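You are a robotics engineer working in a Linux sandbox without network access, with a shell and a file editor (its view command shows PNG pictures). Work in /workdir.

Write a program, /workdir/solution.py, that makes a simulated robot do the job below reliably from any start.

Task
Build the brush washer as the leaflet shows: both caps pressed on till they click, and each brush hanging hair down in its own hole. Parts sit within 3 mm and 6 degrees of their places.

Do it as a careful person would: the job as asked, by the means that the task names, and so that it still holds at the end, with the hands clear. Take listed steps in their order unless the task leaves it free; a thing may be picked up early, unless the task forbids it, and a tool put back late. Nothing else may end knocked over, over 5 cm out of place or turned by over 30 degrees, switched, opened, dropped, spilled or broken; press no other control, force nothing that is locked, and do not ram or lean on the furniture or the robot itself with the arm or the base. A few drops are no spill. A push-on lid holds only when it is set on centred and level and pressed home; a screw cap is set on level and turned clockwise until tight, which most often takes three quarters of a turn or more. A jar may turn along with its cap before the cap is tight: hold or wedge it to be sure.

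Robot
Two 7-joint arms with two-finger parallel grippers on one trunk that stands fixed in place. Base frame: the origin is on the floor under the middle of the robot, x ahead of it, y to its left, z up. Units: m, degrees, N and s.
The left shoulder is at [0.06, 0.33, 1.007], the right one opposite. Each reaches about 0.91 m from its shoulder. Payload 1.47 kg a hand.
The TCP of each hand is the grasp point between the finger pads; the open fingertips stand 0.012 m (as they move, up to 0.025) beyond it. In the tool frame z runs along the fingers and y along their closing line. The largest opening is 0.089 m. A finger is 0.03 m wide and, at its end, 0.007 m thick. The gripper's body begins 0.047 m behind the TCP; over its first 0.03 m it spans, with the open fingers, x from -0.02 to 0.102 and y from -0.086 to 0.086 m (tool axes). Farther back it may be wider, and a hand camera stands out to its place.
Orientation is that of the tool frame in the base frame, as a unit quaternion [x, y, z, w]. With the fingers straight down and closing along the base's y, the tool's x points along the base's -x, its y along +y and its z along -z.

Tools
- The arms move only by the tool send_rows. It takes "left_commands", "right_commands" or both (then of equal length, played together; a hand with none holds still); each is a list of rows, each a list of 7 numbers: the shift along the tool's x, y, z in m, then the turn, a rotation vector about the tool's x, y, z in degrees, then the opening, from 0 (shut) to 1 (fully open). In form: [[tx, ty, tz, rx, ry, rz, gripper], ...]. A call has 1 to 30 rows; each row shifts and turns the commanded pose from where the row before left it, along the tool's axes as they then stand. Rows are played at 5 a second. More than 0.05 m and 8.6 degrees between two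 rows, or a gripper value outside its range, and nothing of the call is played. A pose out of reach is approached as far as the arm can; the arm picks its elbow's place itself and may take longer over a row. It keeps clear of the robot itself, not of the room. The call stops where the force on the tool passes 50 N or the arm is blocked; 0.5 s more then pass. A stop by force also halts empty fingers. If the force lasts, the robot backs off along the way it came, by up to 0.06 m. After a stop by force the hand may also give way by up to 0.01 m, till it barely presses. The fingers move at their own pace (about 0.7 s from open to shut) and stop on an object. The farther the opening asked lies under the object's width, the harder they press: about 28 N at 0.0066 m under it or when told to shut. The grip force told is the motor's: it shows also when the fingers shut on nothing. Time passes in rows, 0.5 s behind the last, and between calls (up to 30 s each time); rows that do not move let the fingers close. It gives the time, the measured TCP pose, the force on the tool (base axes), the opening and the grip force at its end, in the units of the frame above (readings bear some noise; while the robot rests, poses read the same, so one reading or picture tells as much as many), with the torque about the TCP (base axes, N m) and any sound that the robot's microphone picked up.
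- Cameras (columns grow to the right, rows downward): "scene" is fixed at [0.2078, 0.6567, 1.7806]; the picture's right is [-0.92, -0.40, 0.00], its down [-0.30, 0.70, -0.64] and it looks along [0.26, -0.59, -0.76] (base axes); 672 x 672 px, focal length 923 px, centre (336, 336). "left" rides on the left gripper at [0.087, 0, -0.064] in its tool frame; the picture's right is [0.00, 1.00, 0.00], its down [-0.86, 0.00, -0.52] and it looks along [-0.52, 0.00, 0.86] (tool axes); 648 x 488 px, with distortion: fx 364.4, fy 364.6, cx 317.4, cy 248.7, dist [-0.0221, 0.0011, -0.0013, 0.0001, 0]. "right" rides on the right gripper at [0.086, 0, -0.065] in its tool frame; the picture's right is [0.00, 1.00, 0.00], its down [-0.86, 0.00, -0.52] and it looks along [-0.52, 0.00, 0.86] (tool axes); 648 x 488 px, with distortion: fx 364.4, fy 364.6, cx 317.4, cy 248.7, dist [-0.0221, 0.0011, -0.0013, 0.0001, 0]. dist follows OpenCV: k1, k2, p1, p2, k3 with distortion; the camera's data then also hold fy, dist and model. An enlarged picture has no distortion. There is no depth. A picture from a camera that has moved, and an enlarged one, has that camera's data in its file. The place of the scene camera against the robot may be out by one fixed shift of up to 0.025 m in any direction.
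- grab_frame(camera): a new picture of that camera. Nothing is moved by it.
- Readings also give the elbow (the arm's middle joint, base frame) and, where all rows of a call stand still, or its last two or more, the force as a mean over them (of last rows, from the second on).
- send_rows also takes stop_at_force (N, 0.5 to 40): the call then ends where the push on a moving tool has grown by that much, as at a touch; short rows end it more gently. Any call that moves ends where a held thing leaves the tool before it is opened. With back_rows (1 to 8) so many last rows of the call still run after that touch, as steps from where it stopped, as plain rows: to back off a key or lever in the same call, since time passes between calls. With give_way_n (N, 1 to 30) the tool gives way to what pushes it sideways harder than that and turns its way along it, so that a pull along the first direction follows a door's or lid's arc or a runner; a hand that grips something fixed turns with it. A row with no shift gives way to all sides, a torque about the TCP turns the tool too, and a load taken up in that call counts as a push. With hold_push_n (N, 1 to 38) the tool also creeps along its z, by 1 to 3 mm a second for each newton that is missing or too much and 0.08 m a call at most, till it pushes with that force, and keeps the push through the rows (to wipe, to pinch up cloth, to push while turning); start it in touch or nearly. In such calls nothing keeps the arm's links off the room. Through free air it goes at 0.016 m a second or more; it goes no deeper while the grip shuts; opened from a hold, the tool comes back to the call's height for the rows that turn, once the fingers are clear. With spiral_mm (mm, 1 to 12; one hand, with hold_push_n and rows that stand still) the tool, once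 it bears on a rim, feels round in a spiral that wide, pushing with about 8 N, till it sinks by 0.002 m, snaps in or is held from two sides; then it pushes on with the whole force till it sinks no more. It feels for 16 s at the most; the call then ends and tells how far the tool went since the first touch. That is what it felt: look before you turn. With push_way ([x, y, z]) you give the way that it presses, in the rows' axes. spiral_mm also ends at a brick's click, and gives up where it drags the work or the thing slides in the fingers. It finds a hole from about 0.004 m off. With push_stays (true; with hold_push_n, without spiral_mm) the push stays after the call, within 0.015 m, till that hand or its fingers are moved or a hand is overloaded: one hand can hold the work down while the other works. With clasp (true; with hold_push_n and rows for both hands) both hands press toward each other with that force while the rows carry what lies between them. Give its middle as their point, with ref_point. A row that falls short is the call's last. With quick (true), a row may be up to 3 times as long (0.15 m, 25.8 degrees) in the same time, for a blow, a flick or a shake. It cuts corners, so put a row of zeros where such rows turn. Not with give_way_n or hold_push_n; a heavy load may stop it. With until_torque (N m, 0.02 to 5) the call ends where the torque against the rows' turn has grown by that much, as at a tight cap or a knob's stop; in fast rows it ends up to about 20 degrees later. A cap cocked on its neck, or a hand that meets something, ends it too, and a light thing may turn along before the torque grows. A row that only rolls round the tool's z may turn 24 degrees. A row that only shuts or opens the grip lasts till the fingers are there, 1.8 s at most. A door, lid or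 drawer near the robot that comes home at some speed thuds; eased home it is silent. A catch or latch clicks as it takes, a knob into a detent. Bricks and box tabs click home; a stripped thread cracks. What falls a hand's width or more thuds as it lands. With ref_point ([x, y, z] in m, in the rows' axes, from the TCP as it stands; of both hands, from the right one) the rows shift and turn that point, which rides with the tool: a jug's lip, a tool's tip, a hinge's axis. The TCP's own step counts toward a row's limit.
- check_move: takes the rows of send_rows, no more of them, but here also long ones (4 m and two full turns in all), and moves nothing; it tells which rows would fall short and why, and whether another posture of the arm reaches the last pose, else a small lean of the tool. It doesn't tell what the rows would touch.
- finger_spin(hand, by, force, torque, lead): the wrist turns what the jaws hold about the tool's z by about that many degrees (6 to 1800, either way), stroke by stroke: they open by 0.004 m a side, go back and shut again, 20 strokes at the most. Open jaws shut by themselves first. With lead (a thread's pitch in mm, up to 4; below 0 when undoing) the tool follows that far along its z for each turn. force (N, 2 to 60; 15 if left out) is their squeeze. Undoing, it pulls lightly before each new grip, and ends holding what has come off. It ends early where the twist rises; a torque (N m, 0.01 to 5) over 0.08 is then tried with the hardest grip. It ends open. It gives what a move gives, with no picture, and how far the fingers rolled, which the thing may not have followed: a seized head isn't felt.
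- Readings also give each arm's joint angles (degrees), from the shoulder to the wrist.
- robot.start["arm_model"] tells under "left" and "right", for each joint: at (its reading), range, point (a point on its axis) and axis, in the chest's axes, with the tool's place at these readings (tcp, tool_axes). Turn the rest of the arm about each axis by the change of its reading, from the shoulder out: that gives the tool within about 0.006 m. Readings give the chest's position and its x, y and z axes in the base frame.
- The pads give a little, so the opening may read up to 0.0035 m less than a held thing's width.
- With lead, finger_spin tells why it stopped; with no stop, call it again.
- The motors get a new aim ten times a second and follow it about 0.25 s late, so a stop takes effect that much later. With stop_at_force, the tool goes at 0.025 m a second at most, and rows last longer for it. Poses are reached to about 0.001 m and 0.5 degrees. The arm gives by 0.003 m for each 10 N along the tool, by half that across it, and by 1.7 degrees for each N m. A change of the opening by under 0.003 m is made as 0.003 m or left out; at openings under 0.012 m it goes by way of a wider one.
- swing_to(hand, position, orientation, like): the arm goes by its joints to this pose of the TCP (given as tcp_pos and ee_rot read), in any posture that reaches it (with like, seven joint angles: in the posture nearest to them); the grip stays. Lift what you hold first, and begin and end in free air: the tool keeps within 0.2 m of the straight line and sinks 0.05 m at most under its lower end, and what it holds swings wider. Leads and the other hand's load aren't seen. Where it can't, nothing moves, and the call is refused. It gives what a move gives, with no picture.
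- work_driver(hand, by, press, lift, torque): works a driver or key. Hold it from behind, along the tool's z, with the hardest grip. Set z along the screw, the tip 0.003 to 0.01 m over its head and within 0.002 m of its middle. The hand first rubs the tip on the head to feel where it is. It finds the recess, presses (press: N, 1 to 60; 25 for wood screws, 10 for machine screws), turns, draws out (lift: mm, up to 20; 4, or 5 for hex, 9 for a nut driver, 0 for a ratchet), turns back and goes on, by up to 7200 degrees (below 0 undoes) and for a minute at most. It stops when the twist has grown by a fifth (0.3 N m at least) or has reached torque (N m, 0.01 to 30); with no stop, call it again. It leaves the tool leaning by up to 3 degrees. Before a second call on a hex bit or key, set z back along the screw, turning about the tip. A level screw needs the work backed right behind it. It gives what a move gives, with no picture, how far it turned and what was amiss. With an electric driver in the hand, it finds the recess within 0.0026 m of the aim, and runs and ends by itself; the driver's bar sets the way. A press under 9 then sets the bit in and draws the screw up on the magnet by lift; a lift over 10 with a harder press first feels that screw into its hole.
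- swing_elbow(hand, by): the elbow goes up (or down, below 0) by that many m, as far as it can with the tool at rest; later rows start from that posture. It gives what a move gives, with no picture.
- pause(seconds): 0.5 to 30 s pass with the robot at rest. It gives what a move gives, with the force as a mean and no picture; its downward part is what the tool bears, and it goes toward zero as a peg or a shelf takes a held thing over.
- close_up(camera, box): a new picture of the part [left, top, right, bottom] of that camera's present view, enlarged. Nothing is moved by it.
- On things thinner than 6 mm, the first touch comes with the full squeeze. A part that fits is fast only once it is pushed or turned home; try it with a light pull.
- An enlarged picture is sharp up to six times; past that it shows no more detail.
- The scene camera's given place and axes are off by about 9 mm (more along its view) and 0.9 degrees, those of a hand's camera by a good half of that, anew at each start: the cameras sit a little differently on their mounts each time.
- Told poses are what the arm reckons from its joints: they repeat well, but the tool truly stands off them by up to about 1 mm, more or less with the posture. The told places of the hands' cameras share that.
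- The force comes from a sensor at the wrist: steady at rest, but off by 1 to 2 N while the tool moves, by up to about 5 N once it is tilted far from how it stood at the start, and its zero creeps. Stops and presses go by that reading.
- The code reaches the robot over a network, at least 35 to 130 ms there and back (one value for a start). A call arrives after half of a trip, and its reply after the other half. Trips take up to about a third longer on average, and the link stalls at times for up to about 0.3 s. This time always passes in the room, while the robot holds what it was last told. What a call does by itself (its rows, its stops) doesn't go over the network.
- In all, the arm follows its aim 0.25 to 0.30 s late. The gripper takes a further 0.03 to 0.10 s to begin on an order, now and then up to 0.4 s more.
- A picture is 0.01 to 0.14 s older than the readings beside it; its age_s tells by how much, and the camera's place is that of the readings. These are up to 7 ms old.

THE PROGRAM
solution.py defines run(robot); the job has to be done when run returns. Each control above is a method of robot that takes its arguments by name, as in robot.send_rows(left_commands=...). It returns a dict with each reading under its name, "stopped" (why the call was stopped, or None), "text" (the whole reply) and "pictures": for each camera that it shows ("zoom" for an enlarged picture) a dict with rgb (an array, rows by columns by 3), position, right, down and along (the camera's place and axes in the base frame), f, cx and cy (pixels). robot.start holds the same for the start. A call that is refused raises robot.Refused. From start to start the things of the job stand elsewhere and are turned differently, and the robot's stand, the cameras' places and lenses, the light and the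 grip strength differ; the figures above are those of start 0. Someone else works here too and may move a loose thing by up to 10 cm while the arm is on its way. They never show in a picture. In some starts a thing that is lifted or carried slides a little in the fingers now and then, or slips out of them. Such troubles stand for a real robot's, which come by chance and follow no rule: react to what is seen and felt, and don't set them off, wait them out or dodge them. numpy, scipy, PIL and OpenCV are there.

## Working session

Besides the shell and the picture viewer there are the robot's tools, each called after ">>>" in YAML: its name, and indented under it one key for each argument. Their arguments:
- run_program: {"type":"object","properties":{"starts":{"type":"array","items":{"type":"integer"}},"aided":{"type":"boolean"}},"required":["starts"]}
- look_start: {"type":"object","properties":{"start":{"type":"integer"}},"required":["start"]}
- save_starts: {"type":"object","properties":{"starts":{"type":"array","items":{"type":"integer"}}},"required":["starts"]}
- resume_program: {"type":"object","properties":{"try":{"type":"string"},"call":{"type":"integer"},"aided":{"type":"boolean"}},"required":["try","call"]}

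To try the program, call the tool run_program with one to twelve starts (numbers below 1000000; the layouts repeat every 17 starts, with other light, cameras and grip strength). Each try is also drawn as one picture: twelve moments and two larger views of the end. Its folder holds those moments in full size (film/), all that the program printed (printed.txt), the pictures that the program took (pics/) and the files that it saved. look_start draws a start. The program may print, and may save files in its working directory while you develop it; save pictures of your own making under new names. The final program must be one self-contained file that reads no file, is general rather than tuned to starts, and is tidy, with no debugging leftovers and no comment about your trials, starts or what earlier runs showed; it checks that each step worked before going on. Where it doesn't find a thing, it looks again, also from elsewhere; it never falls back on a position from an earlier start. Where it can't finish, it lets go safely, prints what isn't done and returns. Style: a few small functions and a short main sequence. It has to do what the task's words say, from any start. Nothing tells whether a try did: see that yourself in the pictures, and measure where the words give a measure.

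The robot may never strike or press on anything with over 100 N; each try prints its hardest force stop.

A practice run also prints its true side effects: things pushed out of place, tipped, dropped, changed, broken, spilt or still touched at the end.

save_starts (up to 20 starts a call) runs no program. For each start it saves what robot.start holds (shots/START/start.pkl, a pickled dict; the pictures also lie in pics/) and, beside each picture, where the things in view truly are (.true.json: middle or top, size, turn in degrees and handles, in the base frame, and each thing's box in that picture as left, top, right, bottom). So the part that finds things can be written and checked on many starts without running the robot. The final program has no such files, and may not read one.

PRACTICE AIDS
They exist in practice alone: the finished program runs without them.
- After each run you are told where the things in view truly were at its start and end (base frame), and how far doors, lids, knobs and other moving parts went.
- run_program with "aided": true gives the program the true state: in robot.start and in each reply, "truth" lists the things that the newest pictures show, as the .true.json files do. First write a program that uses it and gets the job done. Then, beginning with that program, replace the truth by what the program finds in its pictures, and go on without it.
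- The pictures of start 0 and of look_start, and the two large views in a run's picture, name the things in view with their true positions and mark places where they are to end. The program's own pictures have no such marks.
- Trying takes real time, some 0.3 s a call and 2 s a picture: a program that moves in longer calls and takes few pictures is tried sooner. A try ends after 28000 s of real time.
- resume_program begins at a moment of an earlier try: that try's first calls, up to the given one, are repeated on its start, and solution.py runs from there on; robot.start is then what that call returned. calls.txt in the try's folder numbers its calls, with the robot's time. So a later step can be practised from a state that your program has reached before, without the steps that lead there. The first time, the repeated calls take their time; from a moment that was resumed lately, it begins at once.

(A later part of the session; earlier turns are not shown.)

>>> run_program:
  starts: [189,190,191,192,193,194,195,196]
  aided: true

```text
start 189: the program ran to its end; ended at 1421 s after 926 calls; force stops 0; side effects: none; picture: runs/051_start189/film.png
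truly, at the start (base frame, m): washer base middle [0.676, -0.081, 0.774], turned -86.0 degrees; pot sieve middle [0.607, 0.171, 0.801], turned -92.0 degrees; washer post middle [0.701, 0.263, 0.845], turned -92.0 degrees; washer post middle [0.699, 0.203, 0.845], turned -92.0 degrees; brush rail middle [0.726, -0.36, 0.769], turned -90.0 degrees; orange brush middle [0.635, -0.362, 0.778], turned 0.0 degrees; teal brush middle [0.679, -0.362, 0.778], turned 0.0 degrees; pink brush middle [0.591, -0.362, 0.778], turned 0.0 degrees; post cap middle [0.696, 0.113, 0.772], turned -92.0 degrees; post cap middle [0.641, 0.115, 0.772], turned -92.0 degrees; hanging part tray middle [0.66, -0.36, 0.768], turned -90.0 degrees
truly, at the end (base frame, m): washer base middle [0.676, -0.081, 0.774], turned -86.0 degrees; rinsing pot middle [0.645, -0.083, 0.8], turned -104.0 degrees; pot sieve middle [0.645, -0.083, 0.813], turned -90.0 degrees; washer post middle [0.719, -0.173, 0.853], turned -178.0 degrees; washer post middle [0.704, 0.016, 0.853], turned -102.0 degrees; brush rail middle [0.712, -0.078, 0.918], turned -86.0 degrees; orange brush middle [0.708, -0.03, 0.9], turned 10.0 degrees; teal brush middle [0.712, -0.079, 0.9], turned 12.0 degrees; pink brush middle [0.715, -0.127, 0.9], turned -16.0 degrees; post cap middle [0.704, 0.015, 0.931], turned -98.0 degrees; post cap middle [0.718, -0.173, 0.931], turned -91.0 degrees; hanging part tray middle [0.66, -0.36, 0.768], turned -90.0 degrees; blank sheet middle [0.63, -0.61, 0.76], its own corners [[0.549, -0.533, 0.761], [0.561, -0.698, 0.761], [0.71, -0.687, 0.761], [0.699, -0.523, 0.761]], 100% lying open
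truly, parts that move: brush drawer slides from 0 (shut) to 300 (open) mm: 0 at the start, 0 to 0 on the way, 0 at the end; mixing flap turns from 0 (shut) to 180 (open) degrees: 180 at the start, 180 to 180 on the way, 180 at the end
Trying again: the post slipped out of the fingers.
Trying again: the post is not where it should be.
Trying again: the rail slipped out of the fingers.
Trying again: the rail slipped out of the fingers.

start 190: the program ran to its end; ended at 1756 s after 1255 calls; force stops 0; side effects: none; picture: runs/051_start190/film.png
truly, at the start (base frame, m): washer base middle [0.674, -0.089, 0.774], turned -94.0 degrees; rinsing pot middle [0.619, 0.268, 0.792], turned -90.0 degrees; pot sieve middle [0.619, 0.178, 0.801], turned -90.0 degrees; washer post middle [0.709, 0.273, 0.845], turned -90.0 degrees; washer post middle [0.709, 0.213, 0.845], turned -90.0 degrees; brush rail middle [0.708, -0.376, 0.769], turned -89.0 degrees; orange brush middle [0.617, -0.38, 0.778], turned 1.0 degrees; teal brush middle [0.661, -0.379, 0.778], turned 1.0 degrees; pink brush middle [0.573, -0.381, 0.778], turned 1.0 degrees; post cap middle [0.708, 0.123, 0.772], turned -90.0 degrees; post cap middle [0.653, 0.123, 0.772], turned -90.0 degrees; hanging part tray middle [0.642, -0.378, 0.768], turned -89.0 degrees
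truly, at the end (base frame, m): washer base middle [0.674, -0.089, 0.774], turned -94.0 degrees; rinsing pot middle [0.644, -0.087, 0.8], turned -115.0 degrees; pot sieve middle [0.644, -0.086, 0.813], turned -95.0 degrees; washer post middle [0.717, 0.004, 0.853], turned -95.0 degrees; washer post middle [0.703, -0.185, 0.853], turned -137.0 degrees; brush rail middle [0.71, -0.09, 0.918], turned -94.0 degrees; orange brush middle [0.617, -0.38, 0.778], turned 1.0 degrees; teal brush middle [0.661, -0.379, 0.778], turned 1.0 degrees; pink brush middle [0.573, -0.381, 0.778], turned 1.0 degrees; post cap middle [0.708, 0.123, 0.772], turned -90.0 degrees; post cap middle [0.751, -0.135, 0.77], turned 153.0 degrees; hanging part tray middle [0.642, -0.378, 0.768], turned -89.0 degrees; blank sheet middle [0.63, -0.61, 0.76], its own corners [[0.549, -0.533, 0.761], [0.561, -0.698, 0.761], [0.711, -0.687, 0.761], [0.699, -0.522, 0.761]], 100% lying open
truly, parts that move: brush drawer slides from 0 (shut) to 300 (open) mm: 0 at the start, 0 to 0 on the way, 0 at the end; mixing flap turns from 0 (shut) to 180 (open) degrees: 180 at the start, 180 to 180 on the way, 180 at the end
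Trying again: the post slipped out of the fingers.
Trying again: the cap slipped out of the fingers.
Trying again: the fingers missed the cap.
Trying again: the cap is nowhere to be seen.
Trying again: the cap is nowhere to be seen.
Trying again: the fingers do not get down to the cap.
Trying again: the cap is not where it should be.
Stopped: the cap could not be put on. Not done: ['cap', 'cap', 'orange brush', 'teal brush', 'pink brush']

start 191: the program ran to its end; ended at 725 s after 462 calls; force stops 0; side effects: none; picture: runs/051_start191/film.png
truly, at the start (base frame, m): washer base middle [0.695, -0.083, 0.774], turned -92.0 degrees; rinsing pot middle [0.666, 0.258, 0.792], turned -93.0 degrees; pot sieve middle [0.661, 0.168, 0.801], turned -93.0 degrees; washer post middle [0.757, 0.258, 0.845], turned -93.0 degrees; washer post middle [0.753, 0.198, 0.845], turned -93.0 degrees; brush rail middle [0.769, -0.399, 0.769], turned -90.0 degrees; orange brush middle [0.678, -0.401, 0.778], turned 0.0 degrees; teal brush middle [0.722, -0.401, 0.778], turned 0.0 degrees; pink brush middle [0.634, -0.401, 0.778], turned 0.0 degrees; post cap middle [0.748, 0.108, 0.772], turned -93.0 degrees; post cap middle [0.693, 0.111, 0.772], turned -93.0 degrees
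truly, at the end (base frame, m): washer base middle [0.695, -0.083, 0.774], turned -92.0 degrees; rinsing pot middle [0.665, -0.082, 0.8], turned -110.0 degrees; pot sieve middle [0.665, -0.082, 0.813], turned -92.0 degrees; washer post middle [0.757, 0.258, 0.845], turned -93.0 degrees; washer post middle [0.808, -0.164, 0.767], turned 5.0 degrees; brush rail middle [0.769, -0.399, 0.769], turned -90.0 degrees; orange brush middle [0.678, -0.401, 0.778], turned 0.0 degrees; teal brush middle [0.722, -0.401, 0.778], turned 0.0 degrees; pink brush middle [0.634, -0.401, 0.778], turned 0.0 degrees; post cap middle [0.748, 0.108, 0.772], turned -93.0 degrees; post cap middle [0.693, 0.111, 0.772], turned -93.0 degrees; hanging part tray middle [0.703, -0.399, 0.768], turned -90.0 degrees
truly, parts that move: brush drawer slides from 0 (shut) to 300 (open) mm: 0 at the start, 0 to 0 on the way, 0 at the end
Trying again: the post slipped out of the fingers.
Trying again: no hand can reach the post.
Trying again: no hand can reach the post.
Trying again: no hand can reach the post.
Trying again: no hand can reach the post.
Trying again: no hand can reach the post.
Stopped: the post could not be put on. Not done: ['post', 'post', 'rail', 'cap', 'cap', 'orange brush', 'teal brush', 'pink brush']

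start 192: the program ran to its end; ended at 1059 s after 725 calls; force stops 0; side effects: none; picture: runs/051_start192/film.png
truly, at the start (base frame, m): washer base middle [0.64, -0.137, 0.774], turned -83.0 degrees; rinsing pot middle [0.592, 0.205, 0.792], turned -87.0 degrees; pot sieve middle [0.596, 0.115, 0.801], turned -87.0 degrees; washer post middle [0.682, 0.214, 0.845], turned -87.0 degrees; washer post middle [0.685, 0.154, 0.845], turned -87.0 degrees; brush rail middle [0.711, -0.422, 0.769], turned -91.0 degrees; orange brush middle [0.621, -0.423, 0.778], turned -1.0 degrees; teal brush middle [0.665, -0.423, 0.778], turned -1.0 degrees; pink brush middle [0.577, -0.422, 0.778], turned -1.0 degrees; post cap middle [0.688, 0.064, 0.772], turned -87.0 degrees; post cap middle [0.634, 0.062, 0.772], turned -87.0 degrees; hanging part tray middle [0.646, -0.421, 0.768], turned -91.0 degrees; blank sheet middle [0.63, -0.66, 0.76], its own corners [[0.549, -0.583, 0.761], [0.561, -0.748, 0.761], [0.71, -0.737, 0.761], [0.699, -0.573, 0.761]], 100% lying open
truly, at the end (base frame, m): washer base middle [0.64, -0.137, 0.774], turned -83.0 degrees; rinsing pot middle [0.611, -0.141, 0.8], turned -105.0 degrees; pot sieve middle [0.611, -0.141, 0.813], turned -83.0 degrees; washer post middle [0.688, -0.226, 0.853], turned -110.0 degrees; washer post middle [0.664, -0.038, 0.853], turned -95.0 degrees; brush rail middle [0.676, -0.133, 0.918], turned -82.0 degrees; orange brush middle [0.67, -0.085, 0.9], turned 14.0 degrees; teal brush middle [0.676, -0.133, 0.9], turned 3.0 degrees; pink brush middle [0.682, -0.18, 0.9], turned 4.0 degrees; post cap middle [0.664, -0.038, 0.931], turned -87.0 degrees; post cap middle [0.688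, -0.226, 0.931], turned -108.0 degrees; hanging part tray middle [0.643, -0.421, 0.768], turned -91.0 degrees
truly, parts that move: brush drawer slides from 0 (shut) to 300 (open) mm: 0 at the start, 0 to 0 on the way, 0 at the end; mixing flap turns from 0 (shut) to 180 (open) degrees: 180 at the start, 180 to 180 on the way, 180 at the end
Trying again: the pot slipped out of the fingers.
Trying again: the sieve slipped out of the fingers.

start 193: the program ran to its end; ended at 1040 s after 796 calls; force stops 0; side effects: none; picture: runs/051_start193/film.png
truly, at the start (base frame, m): washer base middle [0.7, -0.035, 0.774], turned -94.0 degrees; rinsing pot middle [0.658, 0.323, 0.792], turned -89.0 degrees; pot sieve middle [0.66, 0.233, 0.801], turned -89.0 degrees; washer post middle [0.748, 0.33, 0.845], turned -89.0 degrees; washer post middle [0.749, 0.27, 0.845], turned -89.0 degrees; brush rail middle [0.764, -0.344, 0.769], turned -87.0 degrees; orange brush middle [0.674, -0.351, 0.778], turned 3.0 degrees; teal brush middle [0.718, -0.348, 0.778], turned 3.0 degrees; pink brush middle [0.63, -0.353, 0.778], turned 3.0 degrees; post cap middle [0.751, 0.18, 0.772], turned -89.0 degrees; post cap middle [0.696, 0.179, 0.772], turned -89.0 degrees; hanging part tray middle [0.698, -0.347, 0.768], turned -87.0 degrees
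truly, at the end (base frame, m): washer base middle [0.7, -0.035, 0.774], turned -94.0 degrees; rinsing pot middle [0.669, -0.033, 0.8], turned -101.0 degrees; pot sieve middle [0.669, -0.033, 0.813], turned -93.0 degrees; washer post middle [0.741, 0.057, 0.853], turned -102.0 degrees; washer post middle [0.729, -0.132, 0.853], turned -106.0 degrees; brush rail middle [0.709, -0.038, 0.787], turned -94.0 degrees; orange brush middle [0.674, -0.351, 0.778], turned 3.0 degrees; teal brush middle [0.718, -0.348, 0.778], turned 3.0 degrees; pink brush middle [0.63, -0.353, 0.778], turned 3.0 degrees; post cap middle [0.751, 0.18, 0.772], turned -89.0 degrees; post cap middle [0.696, 0.179, 0.772], turned -89.0 degrees; blank sheet middle [0.68, -0.56, 0.76], its own corners [[0.599, -0.483, 0.761], [0.611, -0.648, 0.761], [0.76, -0.637, 0.761], [0.749, -0.473, 0.761]], 100% lying open; hanging part tray middle [0.698, -0.347, 0.768], turned -87.0 degrees
truly, parts that move: brush drawer slides from 0 (shut) to 300 (open) mm: 0 at the start, 0 to 0 on the way, 0 at the end
Trying again: the pot is not where it should be.
Trying again: the rail slipped out of the fingers.
Trying again: the rail is nowhere to be seen.
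Trying again: the rail is nowhere to be seen.
Trying again: the rail is nowhere to be seen.
Trying again: the rail is nowhere to be seen.
Trying again: the rail is nowhere to be seen.
Stopped: the rail could not be put on. Not done: ['rail', 'cap', 'cap', 'orange brush', 'teal brush', 'pink brush']

start 194: the program ran to its end; ended at 2098 s after 1300 calls; force stops 0; side effects: none; picture: runs/051_start194/film.png
truly, at the start (base frame, m): washer base middle [0.583, 0.056, 0.774], turned -88.0 degrees; rinsing pot middle [0.566, 0.385, 0.792], turned -87.0 degrees; pot sieve middle [0.57, 0.295, 0.801], turned -87.0 degrees; washer post middle [0.656, 0.394, 0.845], turned -87.0 degrees; washer post middle [0.659, 0.334, 0.845], turned -87.0 degrees; brush rail middle [0.662, -0.22, 0.769], turned -91.0 degrees; orange brush middle [0.572, -0.22, 0.778], turned -1.0 degrees; teal brush middle [0.616, -0.221, 0.778], turned -1.0 degrees; pink brush middle [0.528, -0.219, 0.778], turned -1.0 degrees; post cap middle [0.663, 0.244, 0.772], turned -87.0 degrees; post cap middle [0.608, 0.241, 0.772], turned -87.0 degrees; hanging part tray middle [0.596, -0.219, 0.768], turned -91.0 degrees; washer part tray middle [0.604, 0.321, 0.77], turned -87.0 degrees; blank sheet middle [0.58, -0.46, 0.76], its own corners [[0.499, -0.383, 0.761], [0.511, -0.548, 0.761], [0.66, -0.537, 0.761], [0.649, -0.373, 0.761]], 100% lying open
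truly, at the end (base frame, m): washer base middle [0.583, 0.056, 0.774], turned -88.0 degrees; rinsing pot middle [0.553, 0.056, 0.8], turned -114.0 degrees; pot sieve middle [0.554, 0.056, 0.813], turned -88.0 degrees; washer post middle [0.617, 0.153, 0.853], turned 73.0 degrees; washer post middle [0.624, -0.037, 0.854], turned -114.0 degrees; brush rail middle [0.623, 0.058, 0.918], turned -88.0 degrees; orange brush middle [0.619, 0.106, 0.9], turned 19.0 degrees; teal brush middle [0.648, 0.019, 0.785], turned 122.0 degrees; pink brush middle [0.528, -0.22, 0.778], turned -1.0 degrees; post cap middle [0.618, 0.153, 0.931], turned -61.0 degrees; post cap middle [0.626, -0.036, 0.931], turned -110.0 degrees; blank sheet middle [0.58, -0.46, 0.76], its own corners [[0.499, -0.383, 0.761], [0.511, -0.548, 0.761], [0.66, -0.537, 0.761], [0.649, -0.373, 0.761]], 100% lying open; washer part tray middle [0.602, 0.303, 0.77], turned -88.0 degrees; hanging part tray middle [0.596, -0.219, 0.768], turned -91.0 degrees
truly, parts that move: brush drawer slides from 0 (shut) to 300 (open) mm: 0 at the start, 0 to 0 on the way, 0 at the end; mixing flap turns from 0 (shut) to 180 (open) degrees: 180 at the start, 180 to 180 on the way, 180 at the end
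Trying again: the pot slipped out of the fingers.
Trying again: the sieve is not where it should be.
Trying again: the post slipped out of the fingers.
Trying again: the fingers do not get down to the post.
Trying again: the cap is not where it should be.
Trying again: the teal brush slipped out of the fingers.
Trying again: no hand can reach the teal brush.
Trying again: no hand can reach the teal brush.
Trying again: no hand can reach the teal brush.
Trying again: no hand can reach the teal brush.
Trying again: no hand can reach the teal brush.
Stopped: the teal brush could not be put on. Not done: ['teal brush', 'pink brush']

start 195: the program ran to its end; ended at 1202 s after 826 calls; force stops 0; side effects: none; picture: runs/051_start195/film.png
truly, at the start (base frame, m): washer base middle [0.665, -0.148, 0.774], turned -92.0 degrees; rinsing pot middle [0.593, 0.198, 0.792], turned -86.0 degrees; pot sieve middle [0.599, 0.108, 0.801], turned -86.0 degrees; washer post middle [0.683, 0.209, 0.845], turned -86.0 degrees; washer post middle [0.687, 0.149, 0.845], turned -86.0 degrees; brush rail middle [0.715, -0.423, 0.769], turned -91.0 degrees; orange brush middle [0.624, -0.423, 0.778], turned -1.0 degrees; teal brush middle [0.668, -0.424, 0.778], turned -1.0 degrees; pink brush middle [0.58, -0.422, 0.778], turned -2.0 degrees; post cap middle [0.693, 0.059, 0.772], turned -86.0 degrees; post cap middle [0.638, 0.056, 0.772], turned -86.0 degrees; hanging part tray middle [0.649, -0.422, 0.768], turned -91.0 degrees
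truly, at the end (base frame, m): washer base middle [0.665, -0.148, 0.774], turned -92.0 degrees; rinsing pot middle [0.635, -0.148, 0.8], turned -93.0 degrees; pot sieve middle [0.635, -0.147, 0.813], turned -92.0 degrees; washer post middle [0.697, -0.245, 0.853], turned -86.0 degrees; washer post middle [0.705, -0.055, 0.853], turned -102.0 degrees; brush rail middle [0.701, -0.15, 0.918], turned -92.0 degrees; orange brush middle [0.703, -0.101, 0.9], turned 4.0 degrees; teal brush middle [0.701, -0.149, 0.9], turned 4.0 degrees; pink brush middle [0.698, -0.198, 0.9], turned -6.0 degrees; post cap middle [0.705, -0.055, 0.931], turned -89.0 degrees; post cap middle [0.697, -0.245, 0.931], turned -107.0 degrees; hanging part tray middle [0.647, -0.422, 0.768], turned -92.0 degrees
truly, parts that move: brush drawer slides from 0 (shut) to 300 (open) mm: 0 at the start, 0 to 0 on the way, 0 at the end; mixing flap turns from 0 (shut) to 180 (open) degrees: 180 at the start, 180 to 180 on the way, 180 at the end
Trying again: the pot does not go in.
Trying again: the pot is nowhere to be seen.
Trying again: the cap slipped out of the fingers.

start 196: the program ran to its end; ended at 998 s after 648 calls; force stops 0; side effects: none; picture: runs/051_start196/film.png
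truly, at the start (base frame, m): washer base middle [0.697, 0.004, 0.774], turned -89.0 degrees; rinsing pot middle [0.667, 0.359, 0.792], turned -92.0 degrees; pot sieve middle [0.663, 0.269, 0.801], turned -92.0 degrees; washer post middle [0.757, 0.361, 0.845], turned -92.0 degrees; washer post middle [0.755, 0.301, 0.845], turned -92.0 degrees; brush rail middle [0.761, -0.259, 0.769], turned -85.0 degrees; orange brush middle [0.671, -0.269, 0.778], turned 5.0 degrees; teal brush middle [0.715, -0.265, 0.778], turned 5.0 degrees; pink brush middle [0.627, -0.273, 0.778], turned 5.0 degrees; post cap middle [0.751, 0.211, 0.772], turned -92.0 degrees; post cap middle [0.696, 0.213, 0.772], turned -92.0 degrees; washer part tray middle [0.699, 0.293, 0.77], turned -92.0 degrees; blank sheet middle [0.68, -0.51, 0.76], its own corners [[0.599, -0.433, 0.761], [0.611, -0.598, 0.761], [0.76, -0.587, 0.761], [0.749, -0.423, 0.761]], 100% lying open
truly, at the end (base frame, m): washer base middle [0.697, 0.003, 0.774], turned -90.0 degrees; rinsing pot middle [0.667, 0.003, 0.8], turned -112.0 degrees; pot sieve middle [0.667, 0.004, 0.813], turned -90.0 degrees; washer post middle [0.734, 0.099, 0.853], turned -119.0 degrees; washer post middle [0.735, -0.091, 0.853], turned -135.0 degrees; brush rail middle [0.735, 0.004, 0.918], turned -90.0 degrees; orange brush middle [0.671, -0.269, 0.778], turned 5.0 degrees; teal brush middle [0.715, -0.265, 0.778], turned 5.0 degrees; pink brush middle [0.627, -0.273, 0.778], turned 5.0 degrees; post cap middle [0.729, 0.14, 0.772], turned -118.0 degrees; post cap middle [0.686, 0.172, 0.772], turned -98.0 degrees; blank sheet middle [0.68, -0.51, 0.76], its own corners [[0.599, -0.433, 0.761], [0.611, -0.598, 0.761], [0.76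, -0.587, 0.761], [0.749, -0.423, 0.761]], 100% lying open
truly, parts that move: brush drawer slides from 0 (shut) to 300 (open) mm: 0 at the start, 0 to 0 on the way, 0 at the end; mixing flap turns from 0 (shut) to 180 (open) degrees: 180 at the start, 180 to 180 on the way, 180 at the end
Trying again: the post is not where it should be.
Trying again: the cap is not where it should be.
Trying again: the fingers do not get down to the cap.
Trying again: the left arm has no free way.
Trying again: the fingers do not get down to the cap.
Trying again: the left arm has no free way.
Trying again: the fingers do not get down to the cap.
Stopped: the cap could not be put on. Not done: ['cap', 'cap', 'orange brush', 'teal brush', 'pink brush']
```

```bash
cd /workdir
grep -E 'DROP|PLAN (cap|post)|MISHAP|see cap|stopped' runs/051_start196/log2.txt | awk '/MISHAP/{p=1} p' | grep -v -E 'w (1[0-9]|2[0-9]|30)\.[0-9] 2[789]' | sed 's/q \[[^]]*\]//; s/  */ /g' | cut -c1-135 | head -30; ls runs/051_start196 | grep cap | tr '\n' ' '
```

```text
[265 354s] MISHAP the post is not where it should be
[292 380s] PLAN post left grip [0] head 0 roll 0.00 ext 0.500 crowd 0.0; head -15 roll -0.00 ext 0.512 crowd 0.0; 7.3s
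[366 494s] PLAN cap left grip [0] head -11 roll 0.00 ext 0.423 crowd 2.5; head -30 roll -0.00 ext 0.564 crowd 0.5; 3.3s
[370 509s] see cap 0.03 at [695.3 203.3 764. ] moved [-1.7 -9.5 -0. ] [ 0. -0. 3.] err [ 9.3 31.3 -0. ] tilt 0
[370 509s] MISHAP the cap is not where it should be
[380 522s] see cap 0.87 at [728.5 139. 760. ] moved [-0.2 -0.4 0. ] [ 0. 0. -3.] err [-0.5 -1. -4. ] tilt 0
[383 526s] PLAN cap left grip [0] head -69 roll -0.00 ext 0.534 crowd 2.7; head -30 roll -0.00 ext 0.564 crowd 0.5; 5.0s
[387 544s] see cap 0.57 at [727.8 140.9 760. ] moved [-0.7 2. 0. ] [ 0. 0. -1.5] err [-1.2 0.9 -4. ] tilt 0
[390 549s] see cap 0.32 at [727.4 141.3 760. ] moved [-0.3 0.4 0. ] [-0. 0. -5.9] err [-1.6 1.3 -4. ] tilt 0
[393 553s] send l 4 [726.1 149.1 799.5] F [0.4, 0.5, 0.4] w 35.6 0 q stopped in row 4 (left hand): the force on the tool changed by as 
[397 557s] send l 4 [725.1 148.3 801.4] F [0.1, -0.1, 0.5] w 35.6 0 q stopped in row 4 (left hand): the force on the tool changed by as
[398 558s] MISHAP the fingers do not get down to the cap
[408 576s] see cap 0.87 at [729. 139.8 760. ] moved [-0.4 0.1 0. ] [-0. -0. -0.] err [ 0. -0.2 -4. ] tilt 0
[408 576s] see cap 0.90 at [729.1 139.6 761.7] moved [-0.3 -0.1 1.7] [-0.8 -0.3 -0. ] err [ 0. -0.3 -2.3] tilt 0
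[420 596s] see cap 0.88 at [684.9 171.7 760. ] moved [-0.6 -0.4 0. ] [-0. -0. 0.] err [-1.1 -0.3 -4. ] tilt 0
[420 596s] see cap 0.89 at [685.1 171.5 760.7] moved [-0.5 -0.5 0.7] [-0.3 -0.4 -1.5] err [-1. -0.4 -3.3] tilt 0
[432 617s] see cap 0.31 at [693.5 174.9 770. ] moved [ 0.3 -0.3 -0. ] [-0. 0. -1.5] err [ 0.1 -0.1 -2. ] tilt 0
[432 617s] see cap 0.37 at [692.5 175.5 752.3] moved [ -0.8 0.3 -17.7] [-0.8 1.8 -1. ] err [ -0.9 0.5 -19.5] tilt 0
[444 640s] see cap 0.25 at [848.1 215.4 760. ] moved [ 1.2 -0.4 0. ] [0. 0. 0.] err [119.1 75.4 -4. ] tilt 0
[444 640s] see cap 0.35 at [850.2 219.1 740. ] moved [ 3.3 3.3 -20. ] [2.3 0.5 0.7] err [121.3 78.8 -24. ] tilt 0
[456 660s] see cap 0.35 at [858.8 195. 770. ] moved [10.6 -1.6 -0. ] [-0. -0. 2.8] err [121.8 55.6 -2. ] tilt 0
[456 660s] see cap 0.38 at [858.5 194.8 771.6] moved [10.3 -1.8 1.6] [-0.1 -1.5 2.9] err [121.5 55.4 -0.6] tilt 0
[468 681s] see cap 0.22 at [840.5 -4. 770. ] moved [-2.1 1.3 0. ] [-0. -0. 3.7] err [ 103.7 -142.3 -2. ] tilt 0
[468 681s] see cap 0.24 at [842.4 -6. 764.2] moved [-0.2 -0.6 -5.8] [-0.5 -1.9 2.8] err [ 105.6 -144.2 -8.1] tilt 0
[470 683s] see cap 0.30 at [854.4 107.3 770. ] moved [ 9.9 -3.1 0. ] [0. 0. 1.] err [117.5 -31.6 -2. ] tilt 0
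[470 683s] see cap 0.34 at [858.5 103.9 766.5] moved [14. -6.5 -3.5] [-0.1 -0.5 -2.1] err [121.7 -34.6 -5.6] tilt 0
[482 704s] see cap 0.26 at [842.7 23.3 760. ] moved [-3.7 3.7 0. ] [-0. -0. -3.] err [ 113.7 -116.7 -4. ] tilt 0
[482 704s] see cap 0.29 at [846. 19.7 749.7] moved [ -0.4 0.2 -10.3] [-0.8 -0.9 0. ] err [ 116.9 -120.2 -14.3] tilt 0
[484 706s] see cap 0.11 at [708.8 4.1 782. ] moved [ 9.6 -5.5 0. ] [-0. 0. 0.5] err [ -12.2 -135.7 10. ] tilt 0
[484 706s] see cap 0.75 at [707.2 0.9 761.5] moved [ 8. -8.7 -20.5] [-0. 2.9 -0.1] err [ -13.8 -139. -10.9] tilt 0
v064_cap.jpg v066_cap.jpg v370_cap.jpg v380_cap.jpg v387_cap.jpg v390_cap.jpg v408_cap.jpg v420_cap.jpg v432_cap.jpg v444_cap.jpg v456_cap.jpg v468_cap.jpg v470_cap.jpg v482_cap.jpg v484_cap.jpg v504_cap.jpg v522_cap.jpg v525_cap.jpg v543_cap.jpg v545_cap.jpg v565_cap.jpg v577_cap.jpg v589_cap.jpg v601_cap.jpg v613_cap.jpg v625_cap.jpg v633_cap.jpg v636_cap.jpg 
```

```bash
cd /workdir; ls; ls dev runs | head -100; wc -l dev/src/*; cat dev/mk.sh
```

```text
dev
out
pics
runs
shots
solution.py
start0
dev:
_res.py
chk.py
dims.py
drop.py
e1.py
e2.py
e3.py
e4.py
e5.py
e6.py
e7.py
e8.py
e9.py
ed.py
fail.py
harness.py
lg.sh
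lib0.py
load.py
mk.sh
mont.py
res.py
rg.sh
src
src_045
sum.py
t1.py
t10.py
t11.py
t12.py
t13.py
t14.py
t15.py
t16.py
t17.py
t18.py
t19.py
t2.py
t20.py
t21.py
t22.py
t23.py
t24.py
t25.py
t26.py
t27.py
t28.py
t29.py
t3.py
t30.py
t4.py
t5.py
t6.py
t7.py
t8.py
t9.py
truth.py
vis.py
wide.py
x1.py
x168.py
x187.py
x187b.py

runs:
002_start5
003_start5
004_start5
005_start5
006_start5
007_start5
008_start5
009_start5
010_start11
010_start4
011_start5
012_start0
012_start1
012_start10
012_start12
012_start13
012_start2
012_start3
012_start5
012_start6
012_start7
012_start8
012_start9
013_start5
014_start5
015_start5
016_start5
017_start5
018_start5
019_start5
020_start5
021_start21
021_start23
021_start26
  193 dev/src/a_geo.py
  127 dev/src/b_parts.py
  231 dev/src/c_see.py
  164 dev/src/d_arm.py
  507 dev/src/e_job.py
 1222 total
#!/bin/bash
# mk.sh [final]
cd /workdir
if [ "$1" = final ]; then cat dev/src/*.py > solution.py; else cat dev/src/*.py dev/harness.py $1 > solution.py; fi
python3 -c "import ast;ast.parse(open('solution.py').read())" && python3 -c "import solution" && wc -l solution.py
```

```bash
cd /workdir; cat dev/src/e_job.py
```

```text
# ---------------------------------------------------------------- the bench: what is where, and the way there

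STILL_THERE, PROMISING, FOUND, SURE = 0.28, 0.34, 0.4, 0.7
OUTLOOKS = np.array(list(product((0.48, 0.64), np.linspace(-0.44, 0.44, 5), (TABLE,))))


class Bench:
    def __init__(self, robot):
        self.arms = [Arm(robot, "left"), Arm(robot, "right")]
        self.base, self.trays, self.parts = kit()
        self.troubles = Mishap, robot.Refused

    def things(self, but=None):
        """All whose pose is known and that no hand holds."""
        held = [arm.load for arm in self.arms]
        return [thing for thing in (self.base, *self.trays, *self.parts)
                if thing.pose is not None and thing is not but and thing not in held]

    def floor(self, point):
        decks = [(self.base, 12 * MM)] + [(tray, 4 * MM) for tray in self.trays]
        return TABLE + max([0] + [deck for thing, deck in decks if thing.pose is not None
                                  and (abs(put(inverse(thing.pose), point)) < thing.shape.points.max(0))[:2].all()])

    def update(self, thing, frame):
        if thing is self.base:
            for part in self.parts:
                if part.built:
                    part.pose = frame @ inverse(thing.pose) @ part.pose
        thing.pose = frame

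    def place(self, thing):
        return self.base.pose @ thing.seat

    def nearest_arm(self, point):
        return min(self.arms, key=lambda arm: length(arm.shoulder - point))

    def covers(self, arm, thing):
        """All that may hide a thing from this arm's camera."""
        return arm.bodies(arm.tool) + self.things(but=thing)

    def travel(self, arm, goal, margin=0.02):
        """Goes up, across and down, as high as it takes to pass everything."""
        start, things = arm.tool, self.things()
        for height in max(start[2, 3], goal[2, 3]) + np.arange(0, 0.3, 0.015):
            ends = [arm.drawn_in(raised(end, height - end[2, 3])) for end in (start, goal)]
            if all(arm.room(tool, things) > margin for tool in between(*ends, 0.03, 15)):
                if min(arm.room(tool, things) for tool in between(ends[1], goal, 0.01)) < -1 * MM:
                    break
                arm.go(*ends)
                return arm.go(goal)
        raise Mishap(f"the {arm.side} arm has no free way")

    def go_home(self, arm):
        self.travel(arm, arm.home)
        arm.unwind()

    def sight(self, arm, thing, points=None):
        """Takes a close look at a thing, and at the base if it is built onto that. Returns whether it is there."""
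        view = arm.look(thing.points if points is None else points)
        for each in (self.base, thing) if thing.built else (thing,):
            guess = replace(each, pose=self.place(each)) if each.built else each
            found, score = locate(guess, view, self.covers(arm, each), 0.006 if thing.built else 0.012)
            if score > STILL_THERE:
                self.update(each, found.pose)
        return score > STILL_THERE

    def expect(self, arm, thing, points=None):
        if not self.sight(arm, thing, points):
            raise Mishap(f"the {thing.name} is not where it should be")

    def identify(self, arm, thing, guesses, examine):
        """Takes the best of the guesses for the thing. Returns whether that is good enough."""
        best, top = None, FOUND
        for guess in guesses:
            found, score = examine(self, arm, thing, guess)
            if score > top:
                best, top = found, score
            if top > SURE:
                break
        if best:
            self.update(thing, best.pose)
        return bool(best)

    def find(self, arm, things, near, examine):
        """Looks for things round a point, and then from other places over the table."""
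        outlooks = OUTLOOKS[abs(OUTLOOKS - arm.shoulder)[:, 1] < 0.6]
        for spot in [np.array([*near[:2], TABLE]), *sorted(outlooks, key=lambda spot: length(spot - near))]:
            self.travel(arm, arm.over(spot, 0.42))
            view, hand, missing = arm.look(), arm.bodies(arm.tool), []
            for thing in things:
                floor = self.floor if isinstance(thing, Part) else lambda point: TABLE
                guesses = search(thing, view, hand + self.things(but=thing), spot, floor)
                if not self.identify(arm, thing, guesses, examine):
                    missing.append(thing)
            things = missing
            if not things:
                return
        raise Mishap(f"the {things[0].name} is nowhere to be seen")


def examine_resting(bench, arm, thing, guess):
    """Takes a close look at what may be the thing. Returns it as seen, and how well it fits."""
    return locate(guess, arm.look(guess.points), bench.covers(arm, thing))


def examine_fallen(bench, arm, thing, guess):
    """The same for a thing that may lie askew or on something; where it is promising, looks from two more sides."""
    outlook, views = arm.tool, [(arm.look(guess.points, 0.04), bench.covers(arm, thing))]
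    resting, score = locate(guess, *views[0])
    askew, other_score = locate(guess, *views[0], 0.02, FREE)
    if max(score, other_score) < PROMISING:
        return resting, score
    for heading in (-50, 50):
        bench.travel(arm, arm.over(askew.middle, 0.43, heading, 55))
        views.append((arm.look(askew.points, 0.08), bench.covers(arm, thing)))
    bench.travel(arm, outlook)
    ways_round = [replace(askew, pose=moved(askew.pose, 0, (0, 0, yaw), askew.middle)) for yaw in (0, 180)]
    return max(fit_all(resting, views, RESTING.slack), *(triangulate(way, views) for way in ways_round),
               key=itemgetter(1))


def calibrate(bench, arm, base, guess):
    """Works out how the camera sits on the hand, from views of the base. Returns that, and whether they agree."""
    seen = []
    for aside, *angle in ((0.1, 0.32), (-0.1, 0.32), (0, 0.32, 40, 40), (0, 0.32, -40, 40), (0, 0.23)):
        bench.travel(arm, arm.over(guess.pose[:3, 3] + (0, aside, 0), *angle))
        view = arm.look(guess.points, 0.03)
        found, score = locate(guess, view, arm.bodies(arm.tool), 0.02, FREE)
        if score < STILL_THERE:
            return guess, False
        fit(found, view, arm.bodies(arm.tool), FREE.slack)
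        seen.append((view.camera @ inverse(arm.mount_error), inverse(view.camera) @ found.pose))

    def solution(x):
        return pose(x[:3] * MM, turn(*x[3:6])), pose((*x[6:8] * MM, TABLE), turn(0, 0, x[8]))

    def misfit(x):
        error, true = solution(x)
        misses = [inverse(true) @ camera @ error @ relative for camera, relative in seen]
        return np.r_[x[:3] / (4, 4, 8), x[3:6] / 0.5,
                     np.ravel([np.r_[miss[:3, 3] / (0.5 * MM), angles(miss) / (0.2, 0.2, 0.12)] for miss in misses])]

    best = least_squares(misfit, np.r_[np.zeros(6), guess.pose[:2, 3] / MM, bearing(guess.pose[:, 0])])
    if abs(best.fun).max() > 6:
        return guess, False
    arm.mount_error, frame = solution(best.x)
    return replace(base, pose=frame), True


def survey(bench):
    """Calibrates both hand cameras and finds the base, the trays and the parts."""
    for arm in bench.arms:
        arm.unwind()
    for arm, tray, side in zip(bench.arms, bench.trays, (1, -1)):
        middle = OUTLOOKS.mean(0) if bench.base.pose is None else bench.base.pose[:3, 3]
        bench.find(arm, [bench.base], middle, calibrate)
        bench.find(arm, [tray], bench.base.pose[:3, 3] + (0, 0.26 * side, 0), examine_resting)
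        parts = [part for part in bench.parts if (part.shape in (RAIL, BRUSH)) == (side < 0)]
        bench.find(arm, parts, tray.pose[:3, 3], examine_resting)
        bench.go_home(arm)


# ---------------------------------------------------------------- moving a part

def crowding(bench, part, tool):
    """How close the open hand comes to other things on its way down to this pose."""
    hand, things = [hand_shape(part.opening), CAMERA], bench.things(but=part)
    near = gaps([Body(shape, raised(tool, up)) for shape in hand for up in (0, 0.025, 0.05, 0.075, 0.1)], things)
    return np.exp(-near.clip(-0.01) / (3 * MM)).sum() / 10 + 100 * (near.min() < -1 * MM)


def easiest(bench, arm, part, grip, frame, turns, above):
    """Cost, turn and tool pose of the best ways to hold a part in this frame."""
    tools = [frame @ turned @ inverse(grip) for turned in turns]
    costs = [(max(arm.strain(tool), arm.strain(raised(tool, above))), index) for index, tool in enumerate(tools)
             if max(arm.stretch(tool), arm.stretch(raised(tool, above))) < REACH and tool[2, 2] < 0.1]
    return [(cost + crowding(bench, part, tools[index]), turns[index], tools[index])
            for cost, index in sorted(costs)[:12 if part.mishaps else 6] if cost < 40]


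def plan(bench, part):
    """Chooses the arm, the grip, and how the hand is turned when it takes the part and when it sets it."""
    options, turns = [], [turned @ roll for turned in part.symmetry for roll in part.rolls]
    for arm, (rank, grip) in product(bench.arms, enumerate(part.grips)):
        rank += 15 * sum(grip is blocked for blocked in part.blocked)
        takes = easiest(bench, arm, part, grip, part.pose, turns, 0.02)
        sets = easiest(bench, arm, part, grip, bench.place(part), part.symmetry, part.stroke + 0.005) if takes else []
        for (taking, take, start), (setting, put_on, goal) in product(takes, sets):
            cost = taking + setting + rank + (length(angles(goal @ inverse(start))) / 70) ** 2
            options.append((cost, arm, grip, take, put_on, start, goal))
    options = sorted((option for option in options if option[0] < 100), key=itemgetter(0))[:12]
    tried = part.mishaps // 2
    for _, arm, grip, take, put_on, start, goal in options[tried:] + options[:tried]:
        high = [arm.drawn_in(raised(tool, 0.1)) for tool in (start, goal)]
        if arm.can_pass(high[0], start, *high, goal):
            part.seat = part.seat @ put_on
            return arm, grip, take
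    raise Mishap(f"no hand can reach the {part.name}")


def descend(arm, part, tool):
    """Lowers the open fingers round a part; a fallen one's height is less sure. Returns whether they got there."""
    arm.go(raised(tool, 0.024))
    arm.sink(tool, [18])
    if not arm.feel(raised(tool, -2 * MM if part.fallen else 0)):
        arm.lift(0.7 * MM)
    return arm.tool[2, 3] < tool[2, 3] + 5 * MM


def pick(bench, arm, part, grip, take):
    """Looks at the part twice on the way down, grips it and lifts it off; a blocked hand is tipped to the robot."""
    def grasp(height=0, roll=0):
        return raised(part.pose @ take @ pose(axes=turn(0, 0, roll)) @ inverse(grip), height)

    arm.opening = part.opening
    bench.travel(arm, arm.drawn_in(grasp(0.1)))
    bench.expect(arm, part)
    arm.go(arm.drawn_in(grasp(0.07)), grasp(0.03))
    bench.expect(arm, part)
    for tool in grasp(), min(grasp(roll=9), grasp(roll=-9), key=lambda tool: tool[0, 3]):
        if descend(arm, part, tool):
            break
    else:
        part.blocked += (grip,)
        raise Mishap(f"the fingers do not get down to the {part.name}")
    arm.set_fingers(0)
    if abs(arm.sense("grip_width") - part.width) > SQUEEZE:
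        raise Mishap(f"the fingers missed the {part.name}")
    held = inverse(arm.tool) @ tool @ grip
    part.origin, arm.load = arm.tool @ held, part
    part.pose = moved(held, (0, -put(held, put(inverse(grip), (0, 0, 0.01)))[1], 0))
    arm.lift(0.02, pace=0.015)


def back_out(bench, arm):
    """Draws a part that has fallen under the rail out from there, along its length."""
    part, rails = arm.load, [each for each in bench.parts if each.shape is RAIL and each.built]
    for far in np.arange(0, 0.2, 0.02):
        shift = far * part.origin[:3, 2] * (1, 1, 0)
        way_up = [Body(part.shape, moved(part.origin, shift + up * UP)) for up in np.arange(0.02, 0.2, 0.01)]
        if gaps(way_up, rails).min() > 0.008:
            break
    if far and not arm.feel(moved(arm.tool, shift)):
        raise Mishap(f"the {part.name} is caught under the rail")
    part.origin = moved(part.origin, shift)


def measure_grip(arm):
    """Looks at how the part sits between the fingers, and whether it has slid down between them."""
    part = arm.load
    view = arm.look(arm.bodies(arm.tool)[1].points, 0.01)
    view.camera = inverse(arm.tool) @ view.camera
    for slide, least in ((0, STILL_THERE), (0.02, FOUND), (0.01, FOUND)):
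        guess = replace(part, pose=part.pose @ pose(-slide * UP))
        found, score = locate(guess, view, arm.bodies(pose())[:1], 6 * MM, HELD)
        if score > least:
            part.pose = found.pose
            return


def aim(bench, arm, mouth):
    """Looks at what takes this point of the held part. Returns where the two have to meet."""
    part = arm.load
    for _ in range(2):
        frame = raised(bench.place(part), part.stroke)
        point = put(frame, mouth)
        taker = min(part.on, key=lambda thing: length(thing.pose[:2, 3] - point[:2]))
        ring = np.array([put(turned, (part.shape.points[:, 1].max() + 0.006, 0, 0)) for turned in spins(45)])
        above = raised(frame, 0.025) @ inverse(part.pose)
        bench.travel(arm, arm.vantage(above, np.vstack([point, point + ring]), bench.things()))
        if bench.sight(arm, taker, point + ring * (1 if taker.shape is POST else 2)):
            return put(taker.pose @ inverse(taker.seat) @ raised(part.seat, part.stroke), mouth)
        bench.find(arm, [bench.base], bench.base.pose[:3, 3], examine_resting)
    raise Mishap(f"the {taker.name} is not in its place")


def enter(bench, arm, nudge):
    """Brings the held part onto what takes it, mouth by mouth. Returns whether it went down to its place."""
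    part = arm.load
    targets = [aim(bench, arm, mouth) + nudge for mouth in part.mouths]
    measure_grip(arm)
    place = bench.place(part)
    tipped = place @ pose(axes=turn(0, 3 * np.sign(part.mouths[0][0]), 0))
    for mouth, target in zip(part.mouths, targets):
        tool = moved(tipped, target - put(tipped, mouth)) @ inverse(part.pose)
        if mouth is part.mouths[0]:
            bench.travel(arm, raised(tool, 0.012), margin=0.005)
        arm.sink(tool, (8, 5, 2) if mouth is part.mouths[0] else (3, 2), mouth)
        if not arm.feel(raised(tool, -min(0.006, part.stroke / 2)), mouth):
            return False
    tool = raised(tool, -part.stroke) if part.shape is BRUSH else moved(place, nudge) @ inverse(part.pose)
    if part.on[0] is not bench.base:
        arm.go(raised(tool, arm.tool[2, 3] - tool[2, 3]))
    doubt = max(0.004, part.stroke / 4)
    for height in (0.009, 0.006, 0.003, -doubt) if part.stroke > 0.03 else (-doubt,):
        if not arm.feel(raised(tool, height), part.neck):
            break
    return arm.tool[2, 3] - tool[2, 3] < doubt


def insert(bench, arm):
    for nudge in ((0, 0), (0, 0), (1.3, 0), (-1.3, 0), (0, 1.3), (0, -1.3)):
        if enter(bench, arm, np.array([*nudge, 0]) * MM):
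            return
        arm.lift(0.03, pace=0.01)
    raise Mishap(f"the {arm.load.name} does not go in")


def release(arm):
    part, arm.load = arm.load, None
    part.pose = arm.tool @ part.pose
    arm.set_fingers(part.opening)
    arm.go(raised(arm.tool, 0.02), arm.drawn_in(raised(arm.tool, 0.075)))


def put_on(bench, part):
    arm, grip, take = plan(bench, part)
    pick(bench, arm, part, grip, take)
    back_out(bench, arm)
    insert(bench, arm)
    release(arm)
    arm.set_fingers(WIDE)
    part.built = True
    bench.expect(arm, part)
    bench.go_home(arm)


# ---------------------------------------------------------------- pressing the caps and righting the posts

POKES = [grip(tilt, (0, 0, 16), (-15, 0, 25)) for tilt in (33, 45)]
RAIL_ENDS = [grip(32, (-72, 0, 2), (-14, 0, 24.4))]


def best_hold(bench, part, grips):
    """The arm that gets at a built part most easily in one of these grips, and the tool's pose in the part's frame."""
    ways = [(cost, arm, tool) for arm, grip in product(bench.arms, grips)
            for cost, _, tool in easiest(bench, arm, part, grip, part.pose, part.symmetry, 0.06)]
    if not ways:
        raise Mishap(f"no hand can reach the {part.name}")
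    _, arm, tool = min(ways, key=itemgetter(0))
    return arm, inverse(part.pose) @ tool


def push_till_click(arm):
    """Pushes down harder and harder till a click is heard or the arm stops, and eases off again."""
    with suppress(Mishap):
        for _ in range(16):
            if not arm.clicked and arm.sense("force")[2] < 42:
                arm.lift(-0.004)
    for _ in range(8):
        if arm.sense("force")[2] > 4:
            arm.lift(min(arm.sense("force")[2] / 1200, 0.012))


def press_home(bench, cap):
    """Presses a cap on with the shut fingertips."""
    arm, hold = best_hold(bench, cap, POKES)
    guess, arm.opening = cap.pose, cap.opening
    bench.travel(arm, raised(guess @ hold, 0.06))
    bench.expect(arm, cap)
    tool = moved(guess @ hold, (cap.pose - guess)[:3, 3])
    arm.set_fingers(0)
    arm.go(raised(tool, 0.02))
    arm.sink(tool, [10])
    arm.feel(raised(tool, -0.004))
    push_till_click(arm)
    arm.lift(0.06)
    arm.set_fingers(WIDE)
    bench.go_home(arm)
    if not arm.clicked:
        raise Mishap("the cap does not click")


def leans(bench, arm, rail, caps):
    """Looks at the caps and the base from above. Returns how far each cap is from its place."""
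    bench.travel(arm, arm.over(rail.pose[:3, 3], 0.28))
    for cap in caps:
        bench.expect(arm, cap, np.vstack([bench.base.points, cap.points]))
    return [(cap.pose - bench.place(cap))[:3, 3] for cap in caps]


def reseat(bench, arm, rail, hold, offset):
    """Lifts the rail a little, so that the posts hang from it, and sets it down right over its place."""
    goal, arm.opening = bench.place(rail) @ hold, rail.opening + 0.004
    start = moved(goal, offset)
    bench.travel(arm, raised(start, 0.03), margin=0.005)
    arm.sink(start, (14, 5))
    arm.feel(start)
    arm.set_fingers(0)
    arm.feel(raised(arm.tool, 0.004))
    for _ in range(2):
        arm.go(raised(goal, 0.004))
    arm.feel(goal)
    arm.set_fingers(rail.opening + 0.004)
    arm.lift(0.06)
    arm.set_fingers(WIDE)


def straighten(bench):
    """The posts have play in their sockets; sees to it that they stand upright."""
    rail, *caps = [part for part in bench.parts if part.shape in (RAIL, CAP)]
    rail.pose = bench.place(rail)
    arm, hold = best_hold(bench, rail, RAIL_ENDS)
    for limit in np.linspace(1, 2.2, 9) * MM:
        offsets = leans(bench, arm, rail, caps)
        if length(offsets, axis=1).max() < limit:
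            return bench.go_home(arm)
        reseat(bench, arm, rail, hold, np.mean(offsets, axis=0))
    raise Mishap("the posts may still lean")


# ---------------------------------------------------------------- the job

def carry_back(bench, arm):
    tool = arm.load.origin @ inverse(arm.load.pose)
    bench.travel(arm, raised(tool, 0.04), margin=0.04)
    arm.sink(tool, (34, 30))


def set_down(arm):
    if arm.opening == 0 and arm.sense("grip_width") > SQUEEZE:
        arm.feel(raised(arm.tool, TABLE - arm.tool[2, 3]))


def withdraw(bench, arm):
    if arm.load:
        release(arm)
    elif arm.opening == 0:
        arm.set_fingers(min(arm.sense("grip_width") + 0.01, WIDE))
    if length(arm.tool[:3, 3] - arm.home[:3, 3]) > 0.01:
        arm.lift(max(1 - arm.tool[2, 3], 0))
        arm.set_fingers(WIDE)
        bench.go_home(arm)


def let_go(bench):
    """Sets down what a hand still holds, if possible where it came from, and brings both hands home."""
    for arm in bench.arms:
        with suppress(*bench.troubles):
            if arm.load:
                carry_back(bench, arm)
        with suppress(*bench.troubles):
            set_down(arm)
        with suppress(*bench.troubles):
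            withdraw(bench, arm)


def in_place(bench, arm, part):
    """Looks at the part's place. Returns whether it is there."""
    bench.travel(arm, arm.over(put(bench.place(part), (0, 0, 0.03)), 0.38, tilt=50))
    part.built, part.pose = True, bench.place(part)
    part.built = bench.sight(arm, part)
    return part.built


def relocate(bench, part):
    """Finds out where a part is after a mishap: in its place, or somewhere round where it was last."""
    near = part.pose[:3, 3]
    arm = bench.nearest_arm(near)
    if length((near - bench.place(part)[:3, 3])[:2]) > 0.06 or not in_place(bench, arm, part):
        bench.find(arm, [part], near, examine_fallen if part.fallen else examine_resting)
    bench.go_home(arm)


def build(bench, part):
    """Puts a part on; after a mishap, finds it anew and tries again."""
    for arm in bench.arms:
        arm.clicked = False
    while part.mishaps < 6:
        try:
            if part.mishaps:
                relocate(bench, part)
            if not part.built:
                put_on(bench, part)
            if part.shape is CAP and not any(arm.clicked for arm in bench.arms):
                press_home(bench, part)
            return
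        except bench.troubles as trouble:
            print(f"Trying again: {trouble}.")
            part.mishaps += 1
            part.fallen |= part.mishaps > 1
            let_go(bench)
    part.built = False
    raise Mishap(f"the {part.name} could not be put on")


def inspect(bench):
    """Takes a last look at the parts; the caps vouch for the rail and the posts beneath them."""
    arm = bench.nearest_arm(bench.base.pose[:3, 3])
    if not all([in_place(bench, arm, part) for part in bench.parts if part.shape not in (POST, RAIL)]):
        raise Mishap("not every part is seen in its place")
    bench.go_home(arm)


def run(robot):
    bench = Bench(robot)
    try:
        survey(bench)
        for part in bench.parts:
            build(bench, part)
        straighten(bench)
        inspect(bench)
    except bench.troubles as trouble:
        print(f"Stopped: {trouble}. Not done:", [part.name for part in bench.parts if not part.built])
        let_go(bench)
```

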